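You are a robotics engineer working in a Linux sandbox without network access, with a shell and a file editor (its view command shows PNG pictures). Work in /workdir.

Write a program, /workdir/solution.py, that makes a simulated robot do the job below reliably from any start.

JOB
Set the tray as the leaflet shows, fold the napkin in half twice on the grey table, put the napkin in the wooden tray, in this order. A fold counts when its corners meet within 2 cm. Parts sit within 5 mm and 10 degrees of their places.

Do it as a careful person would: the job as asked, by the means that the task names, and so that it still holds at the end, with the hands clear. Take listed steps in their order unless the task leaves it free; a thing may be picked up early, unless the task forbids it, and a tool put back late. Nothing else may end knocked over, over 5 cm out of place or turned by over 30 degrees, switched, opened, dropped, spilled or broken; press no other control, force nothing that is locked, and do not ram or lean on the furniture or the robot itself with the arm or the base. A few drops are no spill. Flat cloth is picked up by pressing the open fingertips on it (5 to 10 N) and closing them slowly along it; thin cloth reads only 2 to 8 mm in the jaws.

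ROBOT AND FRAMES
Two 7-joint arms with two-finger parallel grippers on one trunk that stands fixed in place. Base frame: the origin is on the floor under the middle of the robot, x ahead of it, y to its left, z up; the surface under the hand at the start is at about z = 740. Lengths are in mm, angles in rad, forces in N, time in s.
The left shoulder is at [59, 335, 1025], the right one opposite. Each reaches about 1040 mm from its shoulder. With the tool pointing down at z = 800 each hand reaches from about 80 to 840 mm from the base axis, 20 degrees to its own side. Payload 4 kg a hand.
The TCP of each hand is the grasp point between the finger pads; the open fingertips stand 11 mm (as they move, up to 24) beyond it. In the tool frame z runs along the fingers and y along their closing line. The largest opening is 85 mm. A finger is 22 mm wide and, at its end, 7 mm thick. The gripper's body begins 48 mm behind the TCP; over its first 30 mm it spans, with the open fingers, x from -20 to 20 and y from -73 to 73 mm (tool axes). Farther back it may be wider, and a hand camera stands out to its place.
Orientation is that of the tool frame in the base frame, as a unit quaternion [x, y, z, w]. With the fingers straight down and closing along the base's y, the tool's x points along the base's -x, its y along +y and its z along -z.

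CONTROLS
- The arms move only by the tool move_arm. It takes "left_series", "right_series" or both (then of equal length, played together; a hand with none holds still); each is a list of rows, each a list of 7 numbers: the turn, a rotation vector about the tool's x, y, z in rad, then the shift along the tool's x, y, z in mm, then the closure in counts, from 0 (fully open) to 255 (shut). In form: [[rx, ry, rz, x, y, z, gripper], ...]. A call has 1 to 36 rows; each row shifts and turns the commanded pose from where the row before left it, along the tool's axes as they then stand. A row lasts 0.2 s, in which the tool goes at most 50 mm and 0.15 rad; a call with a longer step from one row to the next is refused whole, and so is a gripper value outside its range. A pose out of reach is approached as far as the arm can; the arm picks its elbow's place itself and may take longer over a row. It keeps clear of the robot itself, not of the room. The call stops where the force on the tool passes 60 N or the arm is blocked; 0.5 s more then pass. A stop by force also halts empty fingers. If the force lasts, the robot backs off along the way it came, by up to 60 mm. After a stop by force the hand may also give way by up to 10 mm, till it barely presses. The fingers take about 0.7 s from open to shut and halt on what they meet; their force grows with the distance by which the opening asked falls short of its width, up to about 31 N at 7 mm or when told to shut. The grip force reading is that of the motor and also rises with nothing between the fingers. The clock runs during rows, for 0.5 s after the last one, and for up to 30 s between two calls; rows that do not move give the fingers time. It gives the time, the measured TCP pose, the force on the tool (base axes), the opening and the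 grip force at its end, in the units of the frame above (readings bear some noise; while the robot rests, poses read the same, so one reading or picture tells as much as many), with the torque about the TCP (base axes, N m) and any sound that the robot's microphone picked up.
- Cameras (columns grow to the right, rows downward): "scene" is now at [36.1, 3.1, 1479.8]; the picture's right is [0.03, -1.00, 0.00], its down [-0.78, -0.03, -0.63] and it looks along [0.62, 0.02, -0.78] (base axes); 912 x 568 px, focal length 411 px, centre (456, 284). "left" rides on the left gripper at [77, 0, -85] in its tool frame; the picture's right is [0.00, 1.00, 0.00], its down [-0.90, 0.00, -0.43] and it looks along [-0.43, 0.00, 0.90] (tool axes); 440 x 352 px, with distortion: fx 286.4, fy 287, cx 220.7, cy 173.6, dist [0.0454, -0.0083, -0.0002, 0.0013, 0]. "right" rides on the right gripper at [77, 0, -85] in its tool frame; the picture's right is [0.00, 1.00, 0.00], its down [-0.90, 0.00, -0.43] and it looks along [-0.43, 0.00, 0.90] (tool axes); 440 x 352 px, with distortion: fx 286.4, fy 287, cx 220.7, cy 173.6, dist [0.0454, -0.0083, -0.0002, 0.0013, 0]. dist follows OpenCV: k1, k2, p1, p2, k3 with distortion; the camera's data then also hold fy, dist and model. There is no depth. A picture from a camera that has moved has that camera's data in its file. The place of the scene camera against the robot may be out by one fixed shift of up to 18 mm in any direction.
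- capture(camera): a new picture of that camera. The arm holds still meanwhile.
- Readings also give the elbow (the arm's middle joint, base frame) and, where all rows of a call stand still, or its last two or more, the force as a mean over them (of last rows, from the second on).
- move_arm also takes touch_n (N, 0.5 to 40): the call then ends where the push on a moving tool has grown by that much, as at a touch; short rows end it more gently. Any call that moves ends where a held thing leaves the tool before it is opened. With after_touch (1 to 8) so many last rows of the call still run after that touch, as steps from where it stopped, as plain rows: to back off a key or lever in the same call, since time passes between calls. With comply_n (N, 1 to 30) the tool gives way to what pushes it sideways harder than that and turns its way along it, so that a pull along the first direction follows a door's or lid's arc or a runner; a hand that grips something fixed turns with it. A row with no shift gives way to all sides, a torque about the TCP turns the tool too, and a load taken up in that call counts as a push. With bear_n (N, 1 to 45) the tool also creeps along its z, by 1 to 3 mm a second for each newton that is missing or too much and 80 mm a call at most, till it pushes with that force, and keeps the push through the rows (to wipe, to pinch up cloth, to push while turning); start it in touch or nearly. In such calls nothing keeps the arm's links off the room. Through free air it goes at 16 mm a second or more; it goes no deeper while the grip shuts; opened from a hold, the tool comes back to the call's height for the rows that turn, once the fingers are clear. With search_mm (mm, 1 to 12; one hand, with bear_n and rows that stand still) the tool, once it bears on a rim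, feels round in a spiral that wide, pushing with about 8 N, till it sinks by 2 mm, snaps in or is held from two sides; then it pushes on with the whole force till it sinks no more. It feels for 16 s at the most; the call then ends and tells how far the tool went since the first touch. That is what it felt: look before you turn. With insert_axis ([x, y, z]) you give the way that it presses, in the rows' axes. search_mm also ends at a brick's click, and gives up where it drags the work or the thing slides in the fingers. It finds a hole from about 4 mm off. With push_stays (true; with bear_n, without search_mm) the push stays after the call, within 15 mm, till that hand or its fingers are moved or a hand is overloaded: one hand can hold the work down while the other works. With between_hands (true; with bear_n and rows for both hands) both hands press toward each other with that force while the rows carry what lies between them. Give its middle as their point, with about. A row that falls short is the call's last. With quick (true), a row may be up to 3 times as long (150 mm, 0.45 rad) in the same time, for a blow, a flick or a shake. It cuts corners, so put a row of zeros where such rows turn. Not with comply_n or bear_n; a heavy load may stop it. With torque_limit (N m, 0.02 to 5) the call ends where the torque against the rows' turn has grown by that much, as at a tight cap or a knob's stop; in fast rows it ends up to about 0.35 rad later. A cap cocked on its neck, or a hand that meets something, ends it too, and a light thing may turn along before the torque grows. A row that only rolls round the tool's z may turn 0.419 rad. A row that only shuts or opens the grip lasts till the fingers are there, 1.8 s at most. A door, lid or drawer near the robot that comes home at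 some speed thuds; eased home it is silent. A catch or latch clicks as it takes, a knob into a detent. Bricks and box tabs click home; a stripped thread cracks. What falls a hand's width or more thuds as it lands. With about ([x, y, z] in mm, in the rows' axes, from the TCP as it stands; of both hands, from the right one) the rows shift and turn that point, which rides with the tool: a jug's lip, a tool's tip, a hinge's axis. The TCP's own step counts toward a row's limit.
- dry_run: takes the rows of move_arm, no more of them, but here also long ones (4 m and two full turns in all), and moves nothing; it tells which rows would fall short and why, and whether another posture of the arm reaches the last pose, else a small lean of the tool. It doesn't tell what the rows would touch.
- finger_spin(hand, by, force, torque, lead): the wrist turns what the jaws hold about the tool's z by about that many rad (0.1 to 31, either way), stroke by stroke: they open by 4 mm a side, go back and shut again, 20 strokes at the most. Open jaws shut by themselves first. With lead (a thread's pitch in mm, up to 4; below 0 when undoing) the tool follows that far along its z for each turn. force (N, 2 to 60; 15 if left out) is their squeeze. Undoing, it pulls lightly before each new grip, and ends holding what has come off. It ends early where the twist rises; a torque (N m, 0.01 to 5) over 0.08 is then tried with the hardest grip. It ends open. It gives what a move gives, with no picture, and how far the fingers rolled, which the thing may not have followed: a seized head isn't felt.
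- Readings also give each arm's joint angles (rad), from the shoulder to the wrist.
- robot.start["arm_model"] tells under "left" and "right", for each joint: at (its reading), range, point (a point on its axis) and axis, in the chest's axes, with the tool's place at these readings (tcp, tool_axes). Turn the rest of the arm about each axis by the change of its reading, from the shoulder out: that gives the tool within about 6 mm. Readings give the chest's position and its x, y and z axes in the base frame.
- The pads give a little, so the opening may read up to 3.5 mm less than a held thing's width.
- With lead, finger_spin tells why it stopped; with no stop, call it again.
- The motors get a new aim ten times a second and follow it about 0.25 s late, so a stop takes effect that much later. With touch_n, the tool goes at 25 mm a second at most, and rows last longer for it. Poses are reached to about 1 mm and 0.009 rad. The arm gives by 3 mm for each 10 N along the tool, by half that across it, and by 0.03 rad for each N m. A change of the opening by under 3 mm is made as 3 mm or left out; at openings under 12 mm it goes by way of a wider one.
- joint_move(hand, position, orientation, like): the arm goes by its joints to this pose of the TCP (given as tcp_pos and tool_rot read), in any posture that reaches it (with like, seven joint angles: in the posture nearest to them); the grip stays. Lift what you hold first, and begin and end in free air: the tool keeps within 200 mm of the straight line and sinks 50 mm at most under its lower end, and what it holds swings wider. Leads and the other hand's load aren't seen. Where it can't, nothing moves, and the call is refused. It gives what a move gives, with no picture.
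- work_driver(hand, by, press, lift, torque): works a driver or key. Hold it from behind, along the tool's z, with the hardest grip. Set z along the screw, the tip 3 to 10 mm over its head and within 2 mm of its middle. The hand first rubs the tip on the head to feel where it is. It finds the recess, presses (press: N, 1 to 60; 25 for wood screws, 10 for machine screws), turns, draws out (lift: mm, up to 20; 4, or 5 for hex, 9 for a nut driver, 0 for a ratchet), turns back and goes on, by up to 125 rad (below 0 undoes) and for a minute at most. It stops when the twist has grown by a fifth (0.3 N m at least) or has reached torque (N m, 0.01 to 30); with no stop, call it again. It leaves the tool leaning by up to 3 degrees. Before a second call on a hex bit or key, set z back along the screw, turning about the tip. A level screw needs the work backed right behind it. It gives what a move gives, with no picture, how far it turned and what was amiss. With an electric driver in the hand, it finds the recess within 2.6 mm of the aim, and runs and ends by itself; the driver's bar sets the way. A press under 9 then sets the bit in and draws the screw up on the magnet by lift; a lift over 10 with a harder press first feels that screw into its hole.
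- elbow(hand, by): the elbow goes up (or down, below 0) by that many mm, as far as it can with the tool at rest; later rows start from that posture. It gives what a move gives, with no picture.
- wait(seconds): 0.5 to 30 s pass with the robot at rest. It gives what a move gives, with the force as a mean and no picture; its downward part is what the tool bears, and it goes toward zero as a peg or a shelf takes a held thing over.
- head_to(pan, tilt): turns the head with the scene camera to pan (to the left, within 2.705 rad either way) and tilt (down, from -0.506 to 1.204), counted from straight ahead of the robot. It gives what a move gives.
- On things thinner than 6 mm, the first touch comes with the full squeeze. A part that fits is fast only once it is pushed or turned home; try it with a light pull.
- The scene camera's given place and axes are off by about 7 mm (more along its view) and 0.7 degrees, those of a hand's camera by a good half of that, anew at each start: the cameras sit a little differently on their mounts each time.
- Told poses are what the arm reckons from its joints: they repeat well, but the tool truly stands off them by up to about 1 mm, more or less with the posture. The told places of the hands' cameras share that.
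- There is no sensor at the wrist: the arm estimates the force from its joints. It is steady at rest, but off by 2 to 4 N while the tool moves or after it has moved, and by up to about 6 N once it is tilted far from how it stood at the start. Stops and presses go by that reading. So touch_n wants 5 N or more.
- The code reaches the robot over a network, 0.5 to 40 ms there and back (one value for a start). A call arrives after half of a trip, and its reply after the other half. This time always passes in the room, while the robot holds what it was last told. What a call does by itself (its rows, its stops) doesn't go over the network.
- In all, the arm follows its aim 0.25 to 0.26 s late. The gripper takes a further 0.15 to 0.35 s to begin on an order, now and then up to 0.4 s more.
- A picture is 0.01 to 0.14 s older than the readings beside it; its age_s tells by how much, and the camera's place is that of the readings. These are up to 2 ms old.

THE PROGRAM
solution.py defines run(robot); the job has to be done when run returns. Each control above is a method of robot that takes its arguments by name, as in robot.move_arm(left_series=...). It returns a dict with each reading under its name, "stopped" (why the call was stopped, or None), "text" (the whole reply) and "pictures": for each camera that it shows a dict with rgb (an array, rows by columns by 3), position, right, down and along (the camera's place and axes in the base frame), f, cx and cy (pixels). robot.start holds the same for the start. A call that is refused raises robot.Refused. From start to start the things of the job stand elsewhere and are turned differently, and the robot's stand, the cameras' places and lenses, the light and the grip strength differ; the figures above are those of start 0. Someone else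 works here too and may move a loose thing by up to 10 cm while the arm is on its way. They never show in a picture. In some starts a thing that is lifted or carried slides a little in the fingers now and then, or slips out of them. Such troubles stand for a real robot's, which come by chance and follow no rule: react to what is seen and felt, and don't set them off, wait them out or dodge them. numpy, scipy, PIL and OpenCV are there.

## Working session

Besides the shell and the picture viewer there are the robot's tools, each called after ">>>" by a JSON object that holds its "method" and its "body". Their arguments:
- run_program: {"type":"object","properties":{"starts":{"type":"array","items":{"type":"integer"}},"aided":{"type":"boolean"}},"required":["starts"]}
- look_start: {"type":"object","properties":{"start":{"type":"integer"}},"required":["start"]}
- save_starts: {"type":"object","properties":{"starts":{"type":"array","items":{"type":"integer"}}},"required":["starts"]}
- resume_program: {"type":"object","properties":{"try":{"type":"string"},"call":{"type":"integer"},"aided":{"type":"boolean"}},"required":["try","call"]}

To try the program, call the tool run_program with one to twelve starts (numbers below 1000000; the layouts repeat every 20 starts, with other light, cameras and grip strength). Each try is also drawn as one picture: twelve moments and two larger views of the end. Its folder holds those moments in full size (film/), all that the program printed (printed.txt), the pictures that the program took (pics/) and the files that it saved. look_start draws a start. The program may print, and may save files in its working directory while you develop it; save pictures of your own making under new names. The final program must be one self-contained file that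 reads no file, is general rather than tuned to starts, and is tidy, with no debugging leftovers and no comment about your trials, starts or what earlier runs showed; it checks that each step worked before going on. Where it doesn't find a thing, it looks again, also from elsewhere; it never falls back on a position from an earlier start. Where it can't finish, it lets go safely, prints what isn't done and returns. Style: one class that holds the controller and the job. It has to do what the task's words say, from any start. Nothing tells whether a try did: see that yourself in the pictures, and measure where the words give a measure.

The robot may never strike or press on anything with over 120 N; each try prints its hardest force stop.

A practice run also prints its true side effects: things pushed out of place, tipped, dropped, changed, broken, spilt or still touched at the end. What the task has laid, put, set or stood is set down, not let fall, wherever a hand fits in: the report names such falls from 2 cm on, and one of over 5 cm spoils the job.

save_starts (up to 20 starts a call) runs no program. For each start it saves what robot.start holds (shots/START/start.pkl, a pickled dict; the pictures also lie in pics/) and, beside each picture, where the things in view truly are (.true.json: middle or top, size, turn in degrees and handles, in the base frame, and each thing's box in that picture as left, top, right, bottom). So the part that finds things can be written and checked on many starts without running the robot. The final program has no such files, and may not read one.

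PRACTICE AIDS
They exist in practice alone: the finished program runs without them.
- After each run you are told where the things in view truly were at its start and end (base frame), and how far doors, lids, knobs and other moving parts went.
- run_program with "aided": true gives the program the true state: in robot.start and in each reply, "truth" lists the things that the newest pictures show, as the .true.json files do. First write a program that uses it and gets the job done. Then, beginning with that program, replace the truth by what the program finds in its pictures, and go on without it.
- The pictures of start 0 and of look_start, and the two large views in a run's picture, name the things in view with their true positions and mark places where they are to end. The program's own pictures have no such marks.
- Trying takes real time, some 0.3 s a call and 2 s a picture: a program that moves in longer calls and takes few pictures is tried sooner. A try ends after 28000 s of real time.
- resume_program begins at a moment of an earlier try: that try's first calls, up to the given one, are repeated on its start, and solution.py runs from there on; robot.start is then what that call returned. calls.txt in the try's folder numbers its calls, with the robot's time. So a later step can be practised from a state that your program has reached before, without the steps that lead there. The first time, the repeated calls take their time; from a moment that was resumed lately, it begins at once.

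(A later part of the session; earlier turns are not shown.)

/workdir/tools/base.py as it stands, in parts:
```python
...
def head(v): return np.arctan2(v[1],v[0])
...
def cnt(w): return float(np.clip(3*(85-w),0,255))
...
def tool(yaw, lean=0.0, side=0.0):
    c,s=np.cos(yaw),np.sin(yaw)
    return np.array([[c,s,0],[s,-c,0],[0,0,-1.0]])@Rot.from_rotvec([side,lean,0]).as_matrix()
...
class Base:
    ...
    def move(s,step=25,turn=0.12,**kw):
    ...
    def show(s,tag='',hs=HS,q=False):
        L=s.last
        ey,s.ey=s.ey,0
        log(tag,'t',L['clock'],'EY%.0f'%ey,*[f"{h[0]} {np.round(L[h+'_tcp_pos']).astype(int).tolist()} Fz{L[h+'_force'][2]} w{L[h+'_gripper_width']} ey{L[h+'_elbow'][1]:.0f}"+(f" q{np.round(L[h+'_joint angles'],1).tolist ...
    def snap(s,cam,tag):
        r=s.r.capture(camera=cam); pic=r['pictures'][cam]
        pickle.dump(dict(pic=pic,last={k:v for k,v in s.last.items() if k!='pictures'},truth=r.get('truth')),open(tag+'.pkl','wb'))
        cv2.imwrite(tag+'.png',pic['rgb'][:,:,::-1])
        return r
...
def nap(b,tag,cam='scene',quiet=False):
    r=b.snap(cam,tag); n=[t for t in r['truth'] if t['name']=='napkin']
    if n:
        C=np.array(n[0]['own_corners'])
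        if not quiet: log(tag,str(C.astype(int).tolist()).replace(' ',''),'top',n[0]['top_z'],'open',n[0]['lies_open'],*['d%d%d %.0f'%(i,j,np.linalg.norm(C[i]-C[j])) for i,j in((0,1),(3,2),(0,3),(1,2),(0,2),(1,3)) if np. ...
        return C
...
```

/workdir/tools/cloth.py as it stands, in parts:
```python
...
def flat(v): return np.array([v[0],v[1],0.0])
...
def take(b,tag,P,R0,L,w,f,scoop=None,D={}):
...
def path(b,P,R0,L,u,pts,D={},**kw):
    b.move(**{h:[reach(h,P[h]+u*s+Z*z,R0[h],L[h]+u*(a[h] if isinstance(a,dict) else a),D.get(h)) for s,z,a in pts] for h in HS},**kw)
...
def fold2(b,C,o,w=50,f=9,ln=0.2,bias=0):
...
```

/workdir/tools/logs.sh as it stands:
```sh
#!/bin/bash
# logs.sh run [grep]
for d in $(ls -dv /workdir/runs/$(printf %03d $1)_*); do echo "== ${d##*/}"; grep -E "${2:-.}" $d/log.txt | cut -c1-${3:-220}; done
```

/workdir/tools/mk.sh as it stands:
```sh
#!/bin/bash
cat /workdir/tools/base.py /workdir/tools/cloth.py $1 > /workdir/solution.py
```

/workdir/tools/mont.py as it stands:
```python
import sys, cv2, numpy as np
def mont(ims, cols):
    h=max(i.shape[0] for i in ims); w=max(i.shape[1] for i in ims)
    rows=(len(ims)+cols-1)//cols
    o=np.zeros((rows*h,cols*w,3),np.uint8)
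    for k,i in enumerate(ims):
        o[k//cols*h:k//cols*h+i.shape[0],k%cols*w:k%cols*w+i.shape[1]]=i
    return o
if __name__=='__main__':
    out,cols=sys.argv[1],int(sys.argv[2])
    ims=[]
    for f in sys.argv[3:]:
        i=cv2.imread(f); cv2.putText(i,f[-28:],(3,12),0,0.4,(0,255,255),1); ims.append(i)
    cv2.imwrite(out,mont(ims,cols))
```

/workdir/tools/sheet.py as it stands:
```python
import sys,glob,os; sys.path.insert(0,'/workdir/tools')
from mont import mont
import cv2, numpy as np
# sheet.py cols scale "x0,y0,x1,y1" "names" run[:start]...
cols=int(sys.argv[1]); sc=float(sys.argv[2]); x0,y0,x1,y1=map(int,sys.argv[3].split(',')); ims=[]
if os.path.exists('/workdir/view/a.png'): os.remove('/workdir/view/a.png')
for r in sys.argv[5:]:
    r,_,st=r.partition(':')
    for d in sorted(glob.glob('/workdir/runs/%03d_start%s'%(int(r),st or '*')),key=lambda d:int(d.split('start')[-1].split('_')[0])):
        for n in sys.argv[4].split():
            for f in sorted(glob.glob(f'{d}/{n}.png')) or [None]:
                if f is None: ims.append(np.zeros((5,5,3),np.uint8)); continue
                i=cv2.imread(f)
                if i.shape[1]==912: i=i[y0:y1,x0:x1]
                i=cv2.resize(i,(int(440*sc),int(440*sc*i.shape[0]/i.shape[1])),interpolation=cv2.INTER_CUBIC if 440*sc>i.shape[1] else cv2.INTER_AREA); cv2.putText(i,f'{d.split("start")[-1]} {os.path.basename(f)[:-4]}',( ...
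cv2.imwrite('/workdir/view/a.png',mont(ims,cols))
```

>>> {"method": "run_program", "body": {"starts": [0,5,9,22,27,36], "aided": true}}

```text
start 0: the program ran to its end; ended at 155 s after 57 calls; force stops 0; side effects: none; picture: runs/013_start0/film.png
truly, at the start (base frame, mm): breakfast tray middle [717.0, -252.0, 751.0], turned 100.0 degrees; egg cup middle [463.0, -140.0, 758.0], turned 90.0 degrees; boiled egg middle [499.0, 12.0, 772.0], turned 90.0 degrees; egg cup middle [531.0, -153.0, 758.0], turned 90.0 degrees; boiled egg middle [499.0, -62.0, 772.0], turned 90.0 degrees; egg spoon middle [493.0, -227.0, 748.0], turned -84.0 degrees; egg spoon middle [472.0, -289.0, 748.0], turned 102.0 degrees; salt pot middle [469.0, -373.0, 768.0], turned -24.0 degrees; pepper pot middle [415.0, -359.0, 768.0], turned 13.0 degrees; mustard pot middle [536.0, -370.0, 757.0], turned -4.0 degrees; mustard lid middle [480.0, 159.0, 754.0], turned 70.0 degrees; napkin middle [710.0, 268.0, 740.0], its own corners [[528.0, 395.0, 741.0], [582.0, 97.0, 741.0], [882.0, 146.0, 741.0], [827.0, 444.0, 741.0]], 100% lying open; grey table top [747.0, 34.0, 740.0], turned 90.0 degrees; wooden tray top [731.0, -330.0, 748.0], turned 100.0 degrees; pulp holder middle [499.0, -25.0, 749.0], turned 90.0 degrees
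truly, at the end (base frame, mm): breakfast tray middle [717.0, -252.0, 751.0], turned 100.0 degrees; egg cup middle [463.0, -140.0, 758.0], turned 90.0 degrees; boiled egg middle [499.0, 12.0, 772.0], turned 90.0 degrees; egg cup middle [531.0, -153.0, 758.0], turned 90.0 degrees; boiled egg middle [499.0, -62.0, 772.0], turned 90.0 degrees; egg spoon middle [493.0, -227.0, 748.0], turned -84.0 degrees; egg spoon middle [472.0, -289.0, 748.0], turned 102.0 degrees; salt pot middle [469.0, -373.0, 768.0], turned -24.0 degrees; pepper pot middle [415.0, -359.0, 768.0], turned 13.0 degrees; mustard pot middle [536.0, -370.0, 757.0], turned -4.0 degrees; mustard lid middle [697.0, -120.0, 772.0], turned 15.0 degrees; napkin middle [728.0, -339.0, 754.0], its own corners [[785.0, -273.0, 749.0], [796.0, -274.0, 750.0], [796.0, -254.0, 749.0], [768.0, -246.0, 749.0]], 26% lying open; grey table top [747.0, 34.0, 740.0], turned 90.0 degrees; wooden tray top [731.0, -330.0, 748.0], turned 100.0 degrees; breakfast leaflet middle [976.0, -166.0, 873.0], turned -90.0 degrees; pulp holder middle [499.0, -25.0, 749.0], turned 90.0 degrees

start 5: the program ran to its end; ended at 162 s after 59 calls; force stops 0; side effects: none; picture: runs/013_start5/film.png
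truly, at the start (base frame, mm): breakfast tray middle [644.0, -90.0, 751.0], turned 87.0 degrees; egg cup middle [410.0, -52.0, 758.0], turned 84.0 degrees; boiled egg middle [449.0, 97.0, 772.0], turned 69.0 degrees; egg cup middle [481.0, -54.0, 758.0], turned 90.0 degrees; boiled egg middle [412.0, 276.0, 768.0], turned -155.0 degrees; egg spoon middle [445.0, -116.0, 748.0], turned -92.0 degrees; egg spoon middle [436.0, -166.0, 748.0], turned -96.0 degrees; salt pot middle [449.0, -222.0, 768.0], turned 5.0 degrees; pepper pot middle [387.0, -270.0, 768.0], turned -178.0 degrees; mustard pot middle [452.0, -294.0, 757.0], turned -106.0 degrees; mustard lid middle [411.0, 200.0, 754.0], turned -10.0 degrees; napkin middle [635.0, 379.0, 740.0], its own corners [[461.0, 516.0, 741.0], [497.0, 216.0, 741.0], [799.0, 247.0, 741.0], [763.0, 547.0, 741.0]], 100% lying open; grey table top [697.0, 134.0, 740.0], turned 90.0 degrees; wooden tray top [640.0, -170.0, 748.0], turned 87.0 degrees; pulp holder middle [436.0, 62.0, 749.0], turned 69.0 degrees
truly, at the end (base frame, mm): breakfast tray middle [644.0, -90.0, 751.0], turned 87.0 degrees; egg cup middle [410.0, -52.0, 758.0], turned 84.0 degrees; boiled egg middle [449.0, 97.0, 772.0], turned 69.0 degrees; egg cup middle [481.0, -54.0, 758.0], turned 90.0 degrees; boiled egg middle [643.0, -33.0, 780.0], turned 144.0 degrees; egg spoon middle [445.0, -116.0, 748.0], turned -92.0 degrees; egg spoon middle [436.0, -166.0, 748.0], turned -96.0 degrees; salt pot middle [449.0, -222.0, 768.0], turned 5.0 degrees; pepper pot middle [387.0, -270.0, 768.0], turned -178.0 degrees; mustard pot middle [452.0, -294.0, 757.0], turned -106.0 degrees; mustard lid middle [651.0, 44.0, 772.0], turned -69.0 degrees; napkin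 middle [626.0, -175.0, 755.0], its own corners [[701.0, -115.0, 749.0], [721.0, -140.0, 749.0], [724.0, -134.0, 749.0], [686.0, -107.0, 749.0]], 26% lying open; grey table top [697.0, 134.0, 740.0], turned 90.0 degrees; wooden tray top [640.0, -170.0, 748.0], turned 87.0 degrees; pulp holder middle [436.0, 62.0, 749.0], turned 69.0 degrees; breakfast leaflet middle [914.0, 35.0, 873.0], turned -93.0 degrees

start 9: the program ran to its end; ended at 155 s after 57 calls; force stops 0; side effects: none; picture: runs/013_start9/film.png
truly, at the start (base frame, mm): breakfast tray middle [732.0, -153.0, 751.0], turned -92.0 degrees; egg cup middle [449.0, -112.0, 758.0], turned -99.0 degrees; boiled egg middle [538.0, 18.0, 772.0], turned 94.0 degrees; egg cup middle [558.0, -134.0, 758.0], turned 99.0 degrees; boiled egg middle [543.0, -56.0, 772.0], turned 94.0 degrees; egg spoon middle [519.0, -205.0, 748.0], turned -99.0 degrees; egg spoon middle [494.0, -260.0, 748.0], turned -90.0 degrees; salt pot middle [466.0, -349.0, 768.0], turned -73.0 degrees; pepper pot middle [473.0, -405.0, 768.0], turned -174.0 degrees; mustard pot middle [570.0, -339.0, 757.0], turned -60.0 degrees; mustard lid middle [474.0, 97.0, 754.0], turned -102.0 degrees; napkin middle [697.0, 264.0, 740.0], its own corners [[605.0, 465.0, 741.0], [501.0, 181.0, 741.0], [784.0, 72.0, 741.0], [887.0, 356.0, 741.0]], 100% lying open; grey table top [747.0, 34.0, 740.0], turned 90.0 degrees; wooden tray top [735.0, -73.0, 748.0], turned -92.0 degrees; pulp holder middle [541.0, -19.0, 749.0], turned 94.0 degrees
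truly, at the end (base frame, mm): breakfast tray middle [732.0, -153.0, 751.0], turned -92.0 degrees; egg cup middle [449.0, -112.0, 758.0], turned -99.0 degrees; boiled egg middle [538.0, 18.0, 772.0], turned 94.0 degrees; egg cup middle [558.0, -134.0, 758.0], turned 99.0 degrees; boiled egg middle [543.0, -56.0, 772.0], turned 94.0 degrees; egg spoon middle [519.0, -205.0, 748.0], turned -99.0 degrees; egg spoon middle [494.0, -260.0, 748.0], turned -90.0 degrees; salt pot middle [466.0, -349.0, 768.0], turned -73.0 degrees; pepper pot middle [473.0, -405.0, 768.0], turned -174.0 degrees; mustard pot middle [570.0, -339.0, 757.0], turned -60.0 degrees; napkin middle [733.0, -73.0, 754.0], its own corners [[793.0, -7.0, 749.0], [804.0, -21.0, 749.0], [816.0, 2.0, 749.0], [787.0, 16.0, 749.0]], 28% lying open; grey table top [747.0, 34.0, 740.0], turned 90.0 degrees; wooden tray top [735.0, -73.0, 748.0], turned -92.0 degrees; pulp holder middle [541.0, -19.0, 749.0], turned 94.0 degrees; breakfast leaflet middle [977.0, -152.0, 873.0], turned -91.0 degrees

start 22: the program ran to its end; ended at 159 s after 57 calls; force stops 0; side effects: none; picture: runs/013_start22/film.png
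truly, at the start (base frame, mm): breakfast tray middle [723.0, -246.0, 751.0], turned 87.0 degrees; egg cup middle [459.0, -159.0, 758.0], turned 90.0 degrees; boiled egg middle [490.0, -4.0, 772.0], turned 68.0 degrees; egg cup middle [531.0, -153.0, 758.0], turned 90.0 degrees; boiled egg middle [662.0, 8.0, 768.0], turned 123.0 degrees; egg spoon middle [497.0, -217.0, 748.0], turned -89.0 degrees; egg spoon middle [479.0, -279.0, 748.0], turned -95.0 degrees; salt pot middle [550.0, -377.0, 768.0], turned 169.0 degrees; pepper pot middle [434.0, -357.0, 768.0], turned 46.0 degrees; mustard pot middle [491.0, -345.0, 757.0], turned 95.0 degrees; mustard lid middle [473.0, 147.0, 754.0], turned 60.0 degrees; napkin middle [712.0, 258.0, 740.0], its own corners [[587.0, 441.0, 741.0], [533.0, 143.0, 741.0], [830.0, 83.0, 741.0], [885.0, 381.0, 741.0]], 100% lying open; grey table top [747.0, 34.0, 740.0], turned 90.0 degrees; wooden tray top [719.0, -326.0, 748.0], turned 87.0 degrees; pulp holder middle [476.0, -38.0, 749.0], turned 68.0 degrees
truly, at the end (base frame, mm): breakfast tray middle [723.0, -246.0, 751.0], turned 87.0 degrees; egg cup middle [459.0, -159.0, 758.0], turned 90.0 degrees; boiled egg middle [490.0, -4.0, 772.0], turned 68.0 degrees; egg cup middle [531.0, -153.0, 758.0], turned 90.0 degrees; boiled egg middle [662.0, 8.0, 768.0], turned 123.0 degrees; egg spoon middle [497.0, -217.0, 748.0], turned -89.0 degrees; egg spoon middle [479.0, -279.0, 748.0], turned -95.0 degrees; salt pot middle [550.0, -377.0, 768.0], turned 169.0 degrees; pepper pot middle [434.0, -357.0, 768.0], turned 46.0 degrees; mustard pot middle [491.0, -345.0, 757.0], turned 95.0 degrees; mustard lid middle [735.0, -111.0, 772.0], turned 12.0 degrees; napkin middle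 [711.0, -330.0, 753.0], its own corners [[793.0, -260.0, 749.0], [799.0, -278.0, 750.0], [797.0, -290.0, 749.0], [795.0, -281.0, 751.0]], 28% lying open; grey table top [747.0, 34.0, 740.0], turned 90.0 degrees; wooden tray top [719.0, -326.0, 748.0], turned 87.0 degrees; breakfast leaflet middle [983.0, -125.0, 873.0], turned -89.0 degrees; pulp holder middle [476.0, -38.0, 749.0], turned 68.0 degrees

start 27: the program ran to its end; ended at 163 s after 58 calls; force stops 0; side effects: none; picture: runs/013_start27/film.png
truly, at the start (base frame, mm): breakfast tray middle [738.0, -137.0, 751.0], turned -88.0 degrees; egg cup middle [564.0, -81.0, 758.0], turned 61.0 degrees; boiled egg middle [480.0, 39.0, 772.0], turned 93.0 degrees; egg cup middle [471.0, -121.0, 758.0], turned 69.0 degrees; boiled egg middle [484.0, -35.0, 772.0], turned 93.0 degrees; egg spoon middle [493.0, -193.0, 748.0], turned -94.0 degrees; egg spoon middle [516.0, -247.0, 748.0], turned -89.0 degrees; salt pot middle [565.0, -369.0, 768.0], turned -133.0 degrees; pepper pot middle [497.0, -316.0, 768.0], turned 82.0 degrees; mustard pot middle [500.0, -376.0, 757.0], turned -2.0 degrees; mustard lid middle [459.0, 127.0, 754.0], turned -15.0 degrees; napkin middle [716.0, 256.0, 740.0], its own corners [[586.0, 436.0, 741.0], [538.0, 137.0, 741.0], [838.0, 84.0, 741.0], [885.0, 382.0, 741.0]], 100% lying open; grey table top [747.0, 34.0, 740.0], turned 90.0 degrees; wooden tray top [736.0, -57.0, 748.0], turned -88.0 degrees; pulp holder middle [482.0, 2.0, 749.0], turned 93.0 degrees
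truly, at the end (base frame, mm): breakfast tray middle [738.0, -137.0, 751.0], turned -88.0 degrees; egg cup middle [564.0, -81.0, 758.0], turned 61.0 degrees; boiled egg middle [480.0, 39.0, 772.0], turned 93.0 degrees; egg cup middle [471.0, -121.0, 758.0], turned 69.0 degrees; boiled egg middle [484.0, -35.0, 772.0], turned 93.0 degrees; egg spoon middle [493.0, -193.0, 748.0], turned -94.0 degrees; egg spoon middle [516.0, -247.0, 748.0], turned -89.0 degrees; salt pot middle [565.0, -369.0, 768.0], turned -133.0 degrees; napkin middle [727.0, -39.0, 754.0], its own corners [[803.0, 35.0, 749.0], [788.0, 35.0, 750.0], [796.0, 30.0, 751.0], [774.0, 45.0, 749.0]], 26% lying open; grey table top [747.0, 34.0, 740.0], turned 90.0 degrees; wooden tray top [736.0, -57.0, 748.0], turned -88.0 degrees; pulp holder middle [482.0, 2.0, 749.0], turned 93.0 degrees; breakfast leaflet middle [974.0, -165.0, 873.0], turned -91.0 degrees

start 36: the program ran to its end; ended at 156 s after 58 calls; force stops 0; side effects: none; picture: runs/013_start36/film.png
truly, at the start (base frame, mm): breakfast tray middle [698.0, -54.0, 751.0], turned -91.0 degrees; egg cup middle [444.0, -41.0, 758.0], turned 100.0 degrees; boiled egg middle [459.0, 116.0, 772.0], turned 84.0 degrees; egg cup middle [537.0, -56.0, 758.0], turned 96.0 degrees; boiled egg middle [451.0, 43.0, 772.0], turned 84.0 degrees; egg spoon middle [468.0, -117.0, 748.0], turned -97.0 degrees; egg spoon middle [495.0, -165.0, 748.0], turned -88.0 degrees; salt pot middle [444.0, -211.0, 768.0], turned -84.0 degrees; pepper pot middle [501.0, -278.0, 768.0], turned 13.0 degrees; mustard pot middle [599.0, -297.0, 757.0], turned -131.0 degrees; mustard lid middle [449.0, 274.0, 754.0], turned 3.0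 degrees; napkin middle [682.0, 334.0, 740.0], its own corners [[546.0, 509.0, 741.0], [508.0, 209.0, 741.0], [809.0, 166.0, 741.0], [847.0, 466.0, 741.0]], 100% lying open; grey table top [747.0, 134.0, 740.0], turned 90.0 degrees; wooden tray top [699.0, 26.0, 748.0], turned -91.0 degrees; pulp holder middle [455.0, 79.0, 749.0], turned 84.0 degrees
truly, at the end (base frame, mm): breakfast tray middle [698.0, -54.0, 751.0], turned -91.0 degrees; boiled egg middle [459.0, 116.0, 772.0], turned 84.0 degrees; egg cup middle [537.0, -56.0, 758.0], turned 96.0 degrees; egg spoon middle [495.0, -165.0, 748.0], turned -88.0 degrees; salt pot middle [444.0, -211.0, 768.0], turned -84.0 degrees; pepper pot middle [501.0, -278.0, 768.0], turned 13.0 degrees; mustard pot middle [599.0, -297.0, 757.0], turned -131.0 degrees; mustard lid middle [699.0, -188.0, 772.0], turned -52.0 degrees; napkin middle [696.0, 34.0, 752.0], its own corners [[772.0, 100.0, 749.0], [772.0, 93.0, 749.0], [774.0, 108.0, 749.0], [731.0, 127.0, 748.0]], 28% lying open; grey table top [747.0, 134.0, 740.0], turned 90.0 degrees; wooden tray top [699.0, 26.0, 748.0], turned -91.0 degrees; pulp holder middle [455.0, 79.0, 749.0], turned 84.0 degrees; breakfast leaflet middle [932.0, 9.0, 873.0], turned -89.0 degrees
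```

```bash
cd /workdir; bash tools/logs.sh 13 'GAP|shut| up|stopp|SHORT|^n1 \[|end \[|corner|halt' 260 | sed -E 's/ Fz-?[0-9.]+//g; s/ t [0-9.]+//; s/, /,/g; s/ ey-?[0-9]+//g; s/ [lr] \[[-0-9,]+\]//g; s/end \[\[.*\]\]/end/; s/ d[0-9]{2} [0-9]+//g' | grep -v upright
```

```text
== 013_start0
n1 [[462,362,741],[487,61,741],[791,82,741],[764,383,741]] top 742.0 open 1.0
f1 shut [0.02,0.0] EY343 w2.0 w2.3
f1 up EY365 w2.0 w2.3
f1end top 754.0 open 0.53
f1 GAP 03(u+4 v+7)8 12(u+3 v+7)8
f2 shut [0.2,0.2] EY326 w7.2 w7.5
f2 up EY321 w3.2 w4.4
f2end top 767.0 open 0.27
f2 GAP 03(u-8 v-14)16 12(u-8 v-9)12 01(u-0 v-9)9 32(u-1 v-4)4 02(u-9 v-18)20 31(u+8 v+4)9
c shut [0.2,0.2] EY344 w8.1 w8.5
c up EY340 w2.9 w2.9
cend top 774.0 open 0.26
c GAP 03(u-11 v-3)11 12(u-26 v-13)29 01(u+3 v-20)20 32(u-12 v-30)32 02(u-23 v-32)40 31(u+14 v-17)22
corner at [-66.  66.]
== 013_start5
n1 [[355,447,741],[383,146,741],[686,170,741],[658,470,741]] top 742.0 open 1.0
f1 shut [0.0,0.02] EY358 w4.7 w2.2
f1 up EY366 w2.2 w2.2
f1end top 752.0 open 0.53
f1 GAP 03(u+5 v+5)7 12(u+0 v+3)3
f2 shut [0.2,0.2] EY361 w7.6 w10.1
f2 up EY348 w2.5 w9.7
f2end top 761.0 open 0.27
f2 GAP 03(u-7 v-12)14 12(u-4 v-0)4 01(u+1 v-7)7 32(u+4 v+4)6 02(u-3 v-7)8 31(u+8 v+5)9
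c shut [0.2,0.2] EY367 w5.0 w4.0
c up EY337 w4.3 w2.2
cend top 784.0 open 0.26
c GAP 03(u-21 v-24)32 12(u-39 v-25)47 01(u+3 v-6)7 32(u-15 v-7)17 02(u-37 v-31)48 31(u+24 v+18)30
corner at [-65.  57.]
== 013_start9
n1 [[467,378,741],[474,77,741],[778,78,741],[771,381,741]] top 742.0 open 1.0
f1 shut [0.0,0.0] EY355 w2.0 w2.8
f1 up EY381 w2.0 w1.5
f1end top 755.0 open 0.53
f1 GAP 03(u+6 v+6)8 12(u+4 v+5)6
f2 shut [0.2,0.2] EY344 w5.2 w4.3
f2 up EY331 w4.3 w3.6
f2end top 759.0 open 0.28
f2 GAP 03(u-4 v-14)15 12(u-14 v-10)17 01(u+5 v-17)18 32(u-5 v-13)14 02(u-9 v-27)28 31(u+9 v-3)9
c shut [0.2,0.2] EY336 w3.6 w6.0
c up EY326 w3.2 w2.8
cend top 778.0 open 0.28
c GAP 03(u-11 v-14)18 12(u-29 v-13)32 01(u+11 v-23)26 32(u-7 v-23)24 02(u-18 v-36)41 31(u+23 v-10)25
corner at [-62.  65.]
== 013_start22
n1 [[478,347,741],[504,46,741],[807,68,741],[781,368,741]] top 742.0 open 1.0
f1 shut [0.08,0.0] EY336 w2.0 w2.0
f1 up EY359 w2.0 w2.0
f1end top 756.0 open 0.53
f1 GAP 03(u+5 v+9)10 12(u+8 v+7)11
f2 shut [0.2,0.2] EY317 w5.9 w8.9
f2 up EY314 w2.3 w8.2
f2end top 763.0 open 0.28
f2 GAP 03(u-10 v-21)23 12(u-11 v-4)12 01(u+4 v-7)8 32(u+3 v+10)11 02(u-6 v-10)13 31(u+14 v+14)20
c shut [0.2,0.2] EY333 w6.3 w7.3
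c up EY328 w5.3 w4.0
cend top 771.0 open 0.28
c GAP 03(u-7 v-18)19 12(u-2 v-9)9 01(u-1 v+12)12 32(u+3 v+21)21 02(u-4 v+3)5 31(u+6 v+30)30
corner at [-74.  61.]
== 013_start27
n1 [[432,387,741],[448,87,741],[752,96,741],[736,399,741]] top 742.0 open 1.0
f1 shut [0.0,0.0] EY314 w2.0 w2.0
f1 up EY326 w2.0 w2.0
f1end top 754.0 open 0.53
f1 GAP 03(u+5 v+9)10 12(u+6 v+5)8
f2 shut [0.2,0.2] EY311 w6.0 w8.0
f2 up EY311 w3.2 w2.8
f2end top 764.0 open 0.27
f2 GAP 03(u-8 v-14)16 12(u-8 v-8)11 01(u+2 v-7)7 32(u+2 v-1)2 02(u-6 v-15)16 31(u+10 v+7)12
c shut [0.2,0.2] EY345 w4.3 w4.8
c up EY334 w4.1 w1.5
cend top 785.0 open 0.26
c GAP 03(u+15 v+1)15 12(u-21 v-16)27 01(u+8 v+5)9 32(u-29 v-11)31 02(u-14 v-10)17 31(u-7 v+5)9
corner at [-57.  83.]
== 013_start36
n1 [[415,465,741],[432,163,741],[736,175,741],[718,477,741]] top 742.0 open 1.0
f1 shut [0.0,0.26] EY383 w3.0 w3.7
f1 up EY386 w2.2 w1.9
f1end top 753.0 open 0.52
f1 GAP 03(u+3 v+11)11 12(u+5 v+7)9
f2 shut [0.2,0.2] EY354 w5.2 w8.1
f2 up EY347 w3.3 w3.0
f2end top 760.0 open 0.29
f2 GAP 03(u-8 v-13)15 12(u-23 v-11)25 01(u+5 v-19)19 32(u-10 v-16)19 02(u-18 v-30)35 31(u+12 v-6)13
c shut [0.2,0.2] EY363 w3.7 w7.8
c up EY338 w3.3 w3.0
cend top 774.0 open 0.28
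c GAP 03(u-0 v-7)7 12(u-43 v-18)47 01(u+2 v-15)15 32(u-41 v-26)49 02(u-42 v-33)53 31(u+2 v-8)8
corner at [-62.  74.]
```

```bash
cd /workdir; python3 tools/sheet.py 6 0.62 0,0,912,568 "f1end f2end cend" 13
```

```text
(no output)
```

View /workdir/view/a.png

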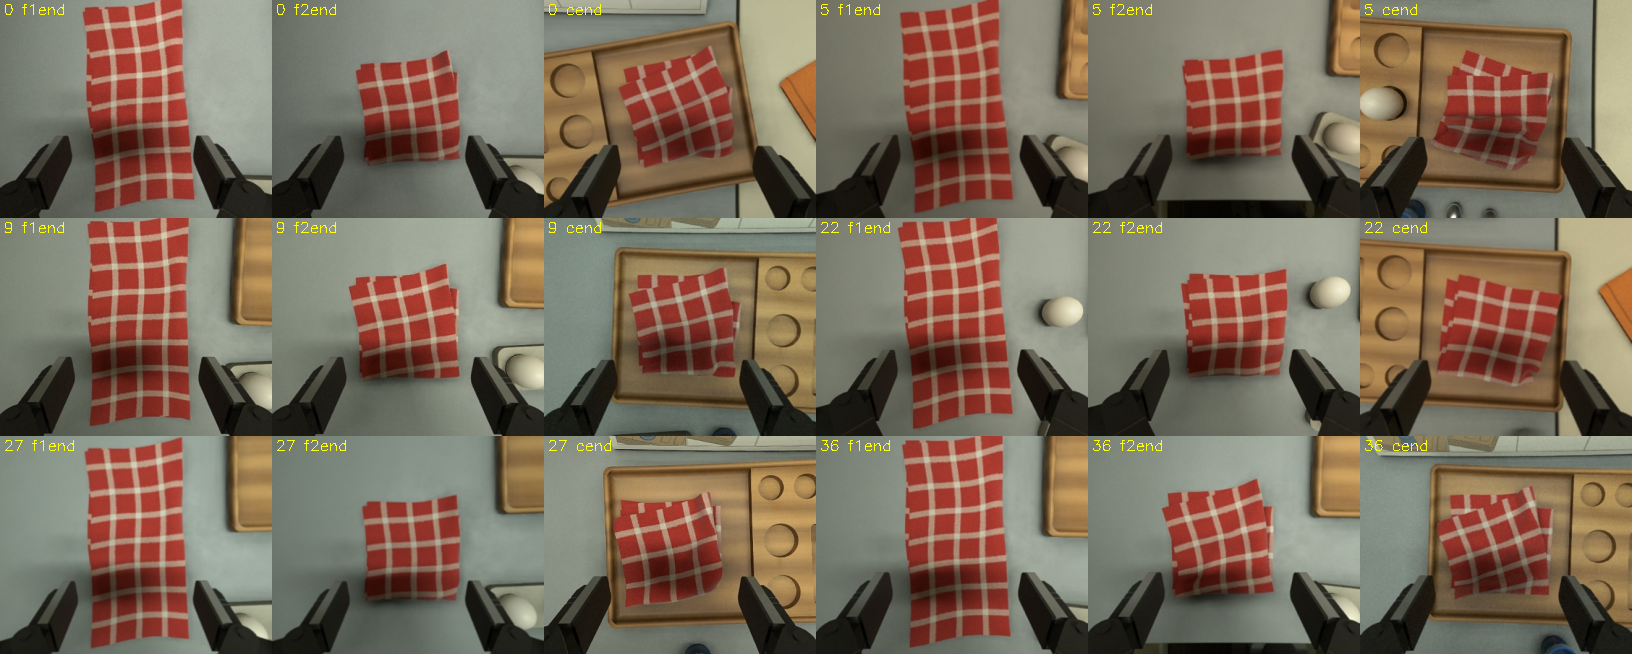

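```bash
cd /workdir; cat > tools/hang.py <<'E'
import sys,glob,pickle,numpy as np,os
def order(C):
    d=C-C.mean(0); i=int(np.argmin(d[:,0]+d[:,1])); w=lambda a:(a+np.pi)%(2*np.pi)-np.pi
    return np.argsort(w(np.arctan2(d[:,1],d[:,0])-np.arctan2(d[i,1],d[i,0])+0.1)%(2*np.pi))
def cor(f):
    d=pickle.load(open(f,'rb')); n=[t for t in d['truth'] if t['name']=='napkin']
    return (np.array(n[0]['own_corners']) if n else None),d['last']
for d in sorted(glob.glob('/workdir/runs/%03d_*'%int(sys.argv[1]))):
    o=order(cor(d+'/n0.pkl')[0]); print(d[-8:])
    for n in sys.argv[2:]:
        if not os.path.exists(f'{d}/{n}.pkl'): continue
        C,L=cor(f'{d}/{n}.pkl')
        if C is None: continue
        p=np.array(L['left_tcp_pos']); print('  ',n,str((C[o]-(p if 'end' not in n else C.mean(0))).round().astype(int).tolist()).replace(' ',''))
E
python3 tools/hang.py 13 f2up f2end cup cend; python3 tools/sheet.py 6 0.62 200,130,520,390 "f2up cup" 13
```

```text
3_start0
   f2up [[-12,-4,-161],[6,-1,-162],[6,-2,-151],[-14,7,-158]]
   f2end [[5,-10,0],[4,-1,2],[-5,7,0],[-4,3,0]]
   cup [[6,-3,-163],[8,3,-163],[12,18,-132],[2,4,-162]]
   cend [[10,-12,1],[10,8,0],[-18,16,0],[-1,-11,0]]
_start22
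   f2up [[-2,-23,-165],[6,-26,-166],[6,-37,-153],[-8,-12,-160]]
   f2end [[4,-9,-1],[8,-2,-1],[-4,1,2],[-8,11,-1]]
   cup [[7,-6,-163],[11,-10,-157],[29,15,-109],[-13,19,-161]]
   cend [[3,-1,0],[1,-13,-1],[-1,-4,1],[-3,17,-1]]
_start27
   f2up [[0,-7,-164],[11,-7,-164],[10,-6,-154],[-2,5,-159]]
   f2end [[3,-9,0],[5,-2,0],[-3,6,0],[-5,5,0]]
   cup [[-3,9,-148],[10,6,-147],[8,23,-127],[-3,12,-158]]
   cend [[-2,-1,0],[6,-6,1],[-16,9,-1],[13,-1,-1]]
_start36
   f2up [[-1,-5,-163],[4,6,-166],[3,24,-141],[-3,7,-159]]
   f2end [[6,-15,0],[10,4,0],[-13,14,0],[-2,-2,0]]
   cup [[1,3,-160],[5,19,-160],[25,31,-115],[-5,9,-161]]
   cend [[10,-14,0],[12,1,0],[-31,20,-1],[10,-7,0]]
3_start5
   f2up [[4,-17,-169],[5,-15,-167],[10,-24,-158],[-1,-8,-164]]
   f2end [[3,-6,0],[3,1,0],[-1,1,2],[-5,5,0]]
   cup [[2,1,-162],[8,1,-161],[37,16,-114],[-2,9,-160]]
   cend [[13,-16,0],[16,-10,0],[-22,17,0],[-7,9,0]]
3_start9
   f2up [[1,0,-165],[4,15,-164],[16,27,-145],[0,11,-158]]
   f2end [[2,-14,0],[7,2,0],[-7,12,0],[-2,0,0]]
   cup [[2,-11,-165],[2,7,-164],[19,10,-131],[1,-1,-167]]
   cend [[4,-18,0],[16,4,0],[-13,18,0],[-7,-4,0]]
```

View /workdir/view/a.png

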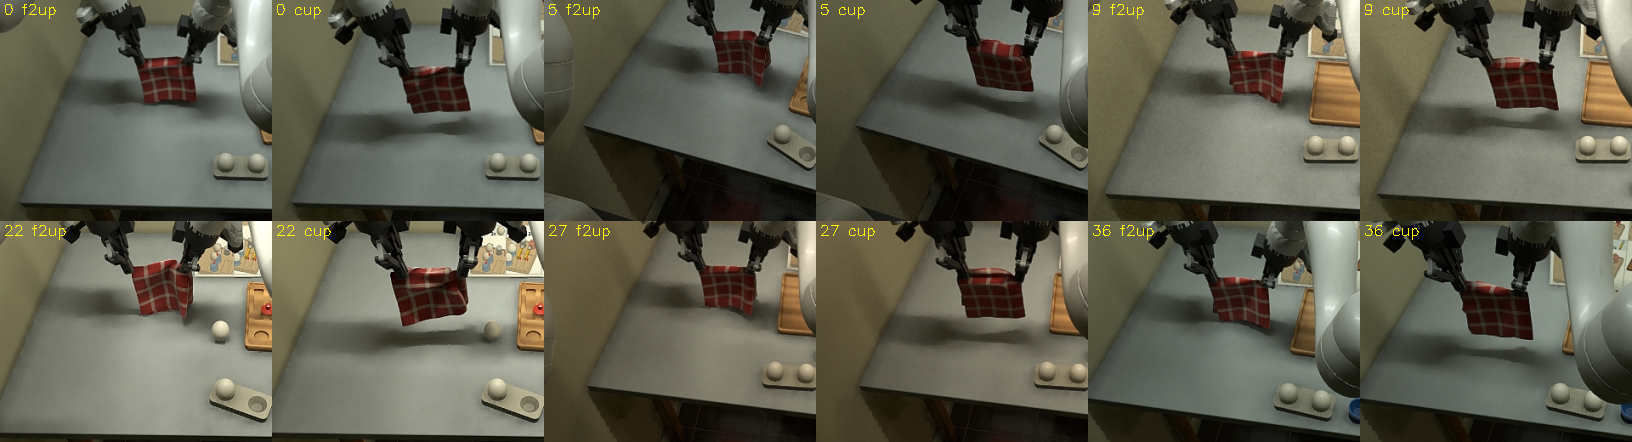

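```bash
cd /workdir; cut -c1-70 runs/013_start27/calls.txt | awk 'NR>14' | tr '\n' ';' | sed 's/  */ /g' | cut -c1-2600; grep -E "c shut|f2end \[" runs/013_start0/log.txt | cut -c1-200
```

```text
15 38.3 s capture;16 40.1 s move_arm;17 43.0 s move_arm;18 45.5 s move_arm;19 47.5 s move_arm;20 55.2 s move_arm;21 58.9 s move_arm;22 59.0 s capture;23 64.2 s move_arm;24 65.5 s move_arm;25 67.0 s move_arm;26 69.7 s move_arm;27 72.4 s move_arm;28 73.9 s joint_move;29 73.9 s capture;30 77.8 s move_arm;31 80.8 s move_arm;32 83.1 s move_arm;33 84.6 s move_arm;34 92.8 s move_arm;35 96.9 s move_arm;36 96.9 s capture;37 102.1 s move_arm;38 104.9 s move_arm;39 106.5 s move_arm;40 110.2 s move_arm;41 113.4 s move_arm;42 114.8 s joint_move;43 114.8 s capture;44 118.0 s move_arm;45 120.9 s move_arm;46 123.2 s move_arm;47 124.8 s move_arm;48 140.1 s move_arm;49 144.0 s move_arm;50 144.0 s capture;51 148.6 s move_arm;52 148.6 s capture;53 153.2 s move_arm;54 154.5 s move_arm;55 156.0 s move_arm;56 159.9 s move_arm;57 163.0 s move_arm;58 163.0 s capture;
f2end [[659,241,741],[668,228,741],[667,237,743],[658,245,741]] top 767.0 open 0.27 d01 16 d32 12 d03 4 d12 9 d02 9 d13 20
c shut [0.2, 0.2] t 130.4 EY344 l [553, 215, 768] Fz9.3 w8.1 ey342 r [560, 98, 766] Fz8.7 w8.5 ey19
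```

```bash
cd /workdir; cat >> tools/cloth.py <<'E'
def order_of(run):
    d=pickle.load(open(f'/workdir/runs/{run}/n0.pkl','rb')); return order(np.array([t for t in d['truth'] if t['name']=='napkin'][0]['own_corners']))
E
cat > exp/e11.py <<'E'
def pinch(b,hs,w,f=7,dw=4):
    al=lambda *w,**kw: b.move(**{h:w for h in hs},**kw)
    b.k=getattr(b,'k',0)+1; n=[0]
    def sn():
        for h in HS: r=b.snap(h,f'p{b.k}{h[0]}{n[0]}')
        C=np.array([t for t in r['truth'] if t['name']=='napkin'][0]['own_corners'])[b.o]
        if n[0]==0: b.C0=C
        b.show(str((C-b.C0)[:,:2].astype(int).tolist()).replace(' ','')); n[0]+=1
    sn(); al((None,None,None,5),bear_n=f); sn()
    for ws in np.array_split(np.arange(w-dw,12.5,-dw),3):
        al(*[(None,None,cnt(x),1) for x in ws],bear_n=f); sn()
    al((None,None,255,1),(None,None,255,2),bear_n=f); sn()
def main(b):
    b.o=o=order_of('013_start27'); C=nap(b,'n0','left')
    C,u,v=fold2(b,C,o)
    K=flat(C.mean(0))+TZ*Z; m=K+u*(148+6-22); ln=0.2
    take(b,'c',{'left':m-v*17,'right':m-v*(149-17)},{'left':tool(head(v)),'right':tool(head(-v))},{'left':v*ln,'right':-v*ln},45,8,D={'left':v,'right':-v})
E
bash tools/mk.sh exp/e11.py
```

```text
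(no output)
```

>>> {"method": "resume_program", "body": {"try": "013_start27", "call": 28, "aided": true}}

```text
start 27: the program ran to its end; ended at 141 s after 50 calls; force stops 0; side effects: bt napkin is still touched; picture: runs/014_start27/film.png
truly, at the start (base frame, mm): breakfast tray middle [738.0, -137.0, 751.0], turned -88.0 degrees; egg cup middle [564.0, -81.0, 758.0], turned 61.0 degrees; boiled egg middle [480.0, 39.0, 772.0], turned 93.0 degrees; egg cup middle [471.0, -121.0, 758.0], turned 69.0 degrees; boiled egg middle [484.0, -35.0, 772.0], turned 93.0 degrees; egg spoon middle [493.0, -193.0, 748.0], turned -94.0 degrees; egg spoon middle [516.0, -247.0, 748.0], turned -89.0 degrees; salt pot middle [565.0, -369.0, 768.0], turned -133.0 degrees; pepper pot middle [497.0, -316.0, 768.0], turned 82.0 degrees; mustard pot middle [500.0, -376.0, 757.0], turned -2.0 degrees; mustard lid middle [459.0, 127.0, 754.0], turned -15.0 degrees; napkin middle [716.0, 256.0, 740.0], its own corners [[586.0, 436.0, 741.0], [538.0, 137.0, 741.0], [838.0, 84.0, 741.0], [885.0, 382.0, 741.0]], 100% lying open; grey table top [747.0, 34.0, 740.0], turned 90.0 degrees; wooden tray top [736.0, -57.0, 748.0], turned -88.0 degrees; pulp holder middle [482.0, 2.0, 749.0], turned 93.0 degrees
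truly, at the end (base frame, mm): breakfast tray middle [738.0, -137.0, 751.0], turned -88.0 degrees; egg cup middle [564.0, -81.0, 758.0], turned 61.0 degrees; boiled egg middle [480.0, 39.0, 772.0], turned 93.0 degrees; egg cup middle [471.0, -121.0, 758.0], turned 69.0 degrees; egg spoon middle [493.0, -193.0, 748.0], turned -94.0 degrees; egg spoon middle [516.0, -247.0, 748.0], turned -89.0 degrees; salt pot middle [565.0, -369.0, 768.0], turned -133.0 degrees; pepper pot middle [497.0, -316.0, 768.0], turned 82.0 degrees; mustard pot middle [500.0, -376.0, 757.0], turned -2.0 degrees; mustard lid middle [744.0, -272.0, 772.0], turned -66.0 degrees; napkin middle [550.0, 178.0, 745.0], its own corners [[622.0, 248.0, 741.0], [629.0, 233.0, 741.0], [631.0, 241.0, 742.0], [613.0, 253.0, 742.0]], 23% lying open; wooden tray top [736.0, -57.0, 748.0], turned -88.0 degrees; pulp holder middle [482.0, 2.0, 749.0], turned 93.0 degrees
```

```bash
cd /workdir; bash tools/logs.sh 14 '^\[|GAP' 260 | sed -E 's/ t [0-9.]+//; s/, /,/g; s/ ey-?[0-9]+//g; s/ EY[0-9]+//'; cat > tools/crop.py <<'E'
import sys,glob; sys.path.insert(0,'/workdir/tools')
from mont import mont
import cv2,os
cols=int(sys.argv[1]); sc=float(sys.argv[2]); x0,y0,x1,y1=map(int,sys.argv[3].split(',')); ims=[]
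for g in sys.argv[4:]:
    for f in sorted(glob.glob('/workdir/runs/'+g+'.png')):
        i=cv2.resize(cv2.imread(f)[y0:y1,x0:x1],None,fx=sc,fy=sc,interpolation=cv2.INTER_CUBIC); cv2.putText(i,f.split('start')[-1][:-4],(3,14),0,0.45,(0,255,255),1); ims.append(i)
cv2.imwrite('/workdir/view/a.png',mont(ims,cols))
E
python3 tools/crop.py 6 1.1 100,120,340,330 '014*/p1l?' '014*/p1r?' '014*/p2l?' '014*/p2r?'
```

```text
== 014_start27
[[0,0],[0,0],[0,0],[0,0]] l [594,252,770] Fz0.0 w49.6 r [598,126,770] Fz-0.9 w48.9
[[1,0],[1,1],[1,0],[1,0]] l [595,249,764] Fz10.1 w50.0 r [599,129,764] Fz8.6 w49.6
[[8,3],[-4,1],[-5,0],[8,3]] l [595,249,766] Fz8.6 w36.4 r [598,130,765] Fz10.7 w36.8
[[14,4],[-9,1],[-11,0],[15,4]] l [595,249,767] Fz7.3 w25.2 r [598,129,767] Fz9.2 w26.0
[[19,3],[-16,1],[-19,0],[22,3]] l [595,249,767] Fz9.2 w13.2 r [598,130,767] Fz9.3 w12.7
[[19,0],[-20,2],[-27,6],[29,8]] l [595,249,767] Fz8.3 w4.1 r [598,130,767] Fz9.4 w8.0
f2 GAP 03(u-9 v-14)17 12(u-8 v-5)9 01(u+1 v-8)8 32(u+2 v+1)3 02(u-7 v-13)15 31(u+10 v+6)12
[[0,0],[0,0],[0,0],[0,0]] l [501,237,770] Fz-0.4 w45.2 r [505,113,771] Fz0.1 w44.0
[[0,0],[0,0],[0,0],[0,0]] l [503,236,765] Fz5.7 w46.1 r [506,115,764] Fz8.2 w44.4
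[[-3,0],[-3,0],[-3,0],[-3,0]] l [504,235,767] Fz9.3 w32.3 r [507,116,765] Fz8.4 w32.3
[[-9,-1],[-8,-1],[-9,-1],[-8,-2]] l [504,235,768] Fz8.6 w20.4 r [507,116,766] Fz8.2 w20.4
[[-9,-4],[-8,-5],[-13,-2],[-8,-5]] l [503,235,768] Fz9.7 w12.7 r [507,116,767] Fz8.7 w14.4
[[-8,-12],[-7,-12],[-17,-5],[-6,-11]] l [503,235,769] Fz8.1 w7.6 r [506,116,766] Fz7.5 w6.9
```

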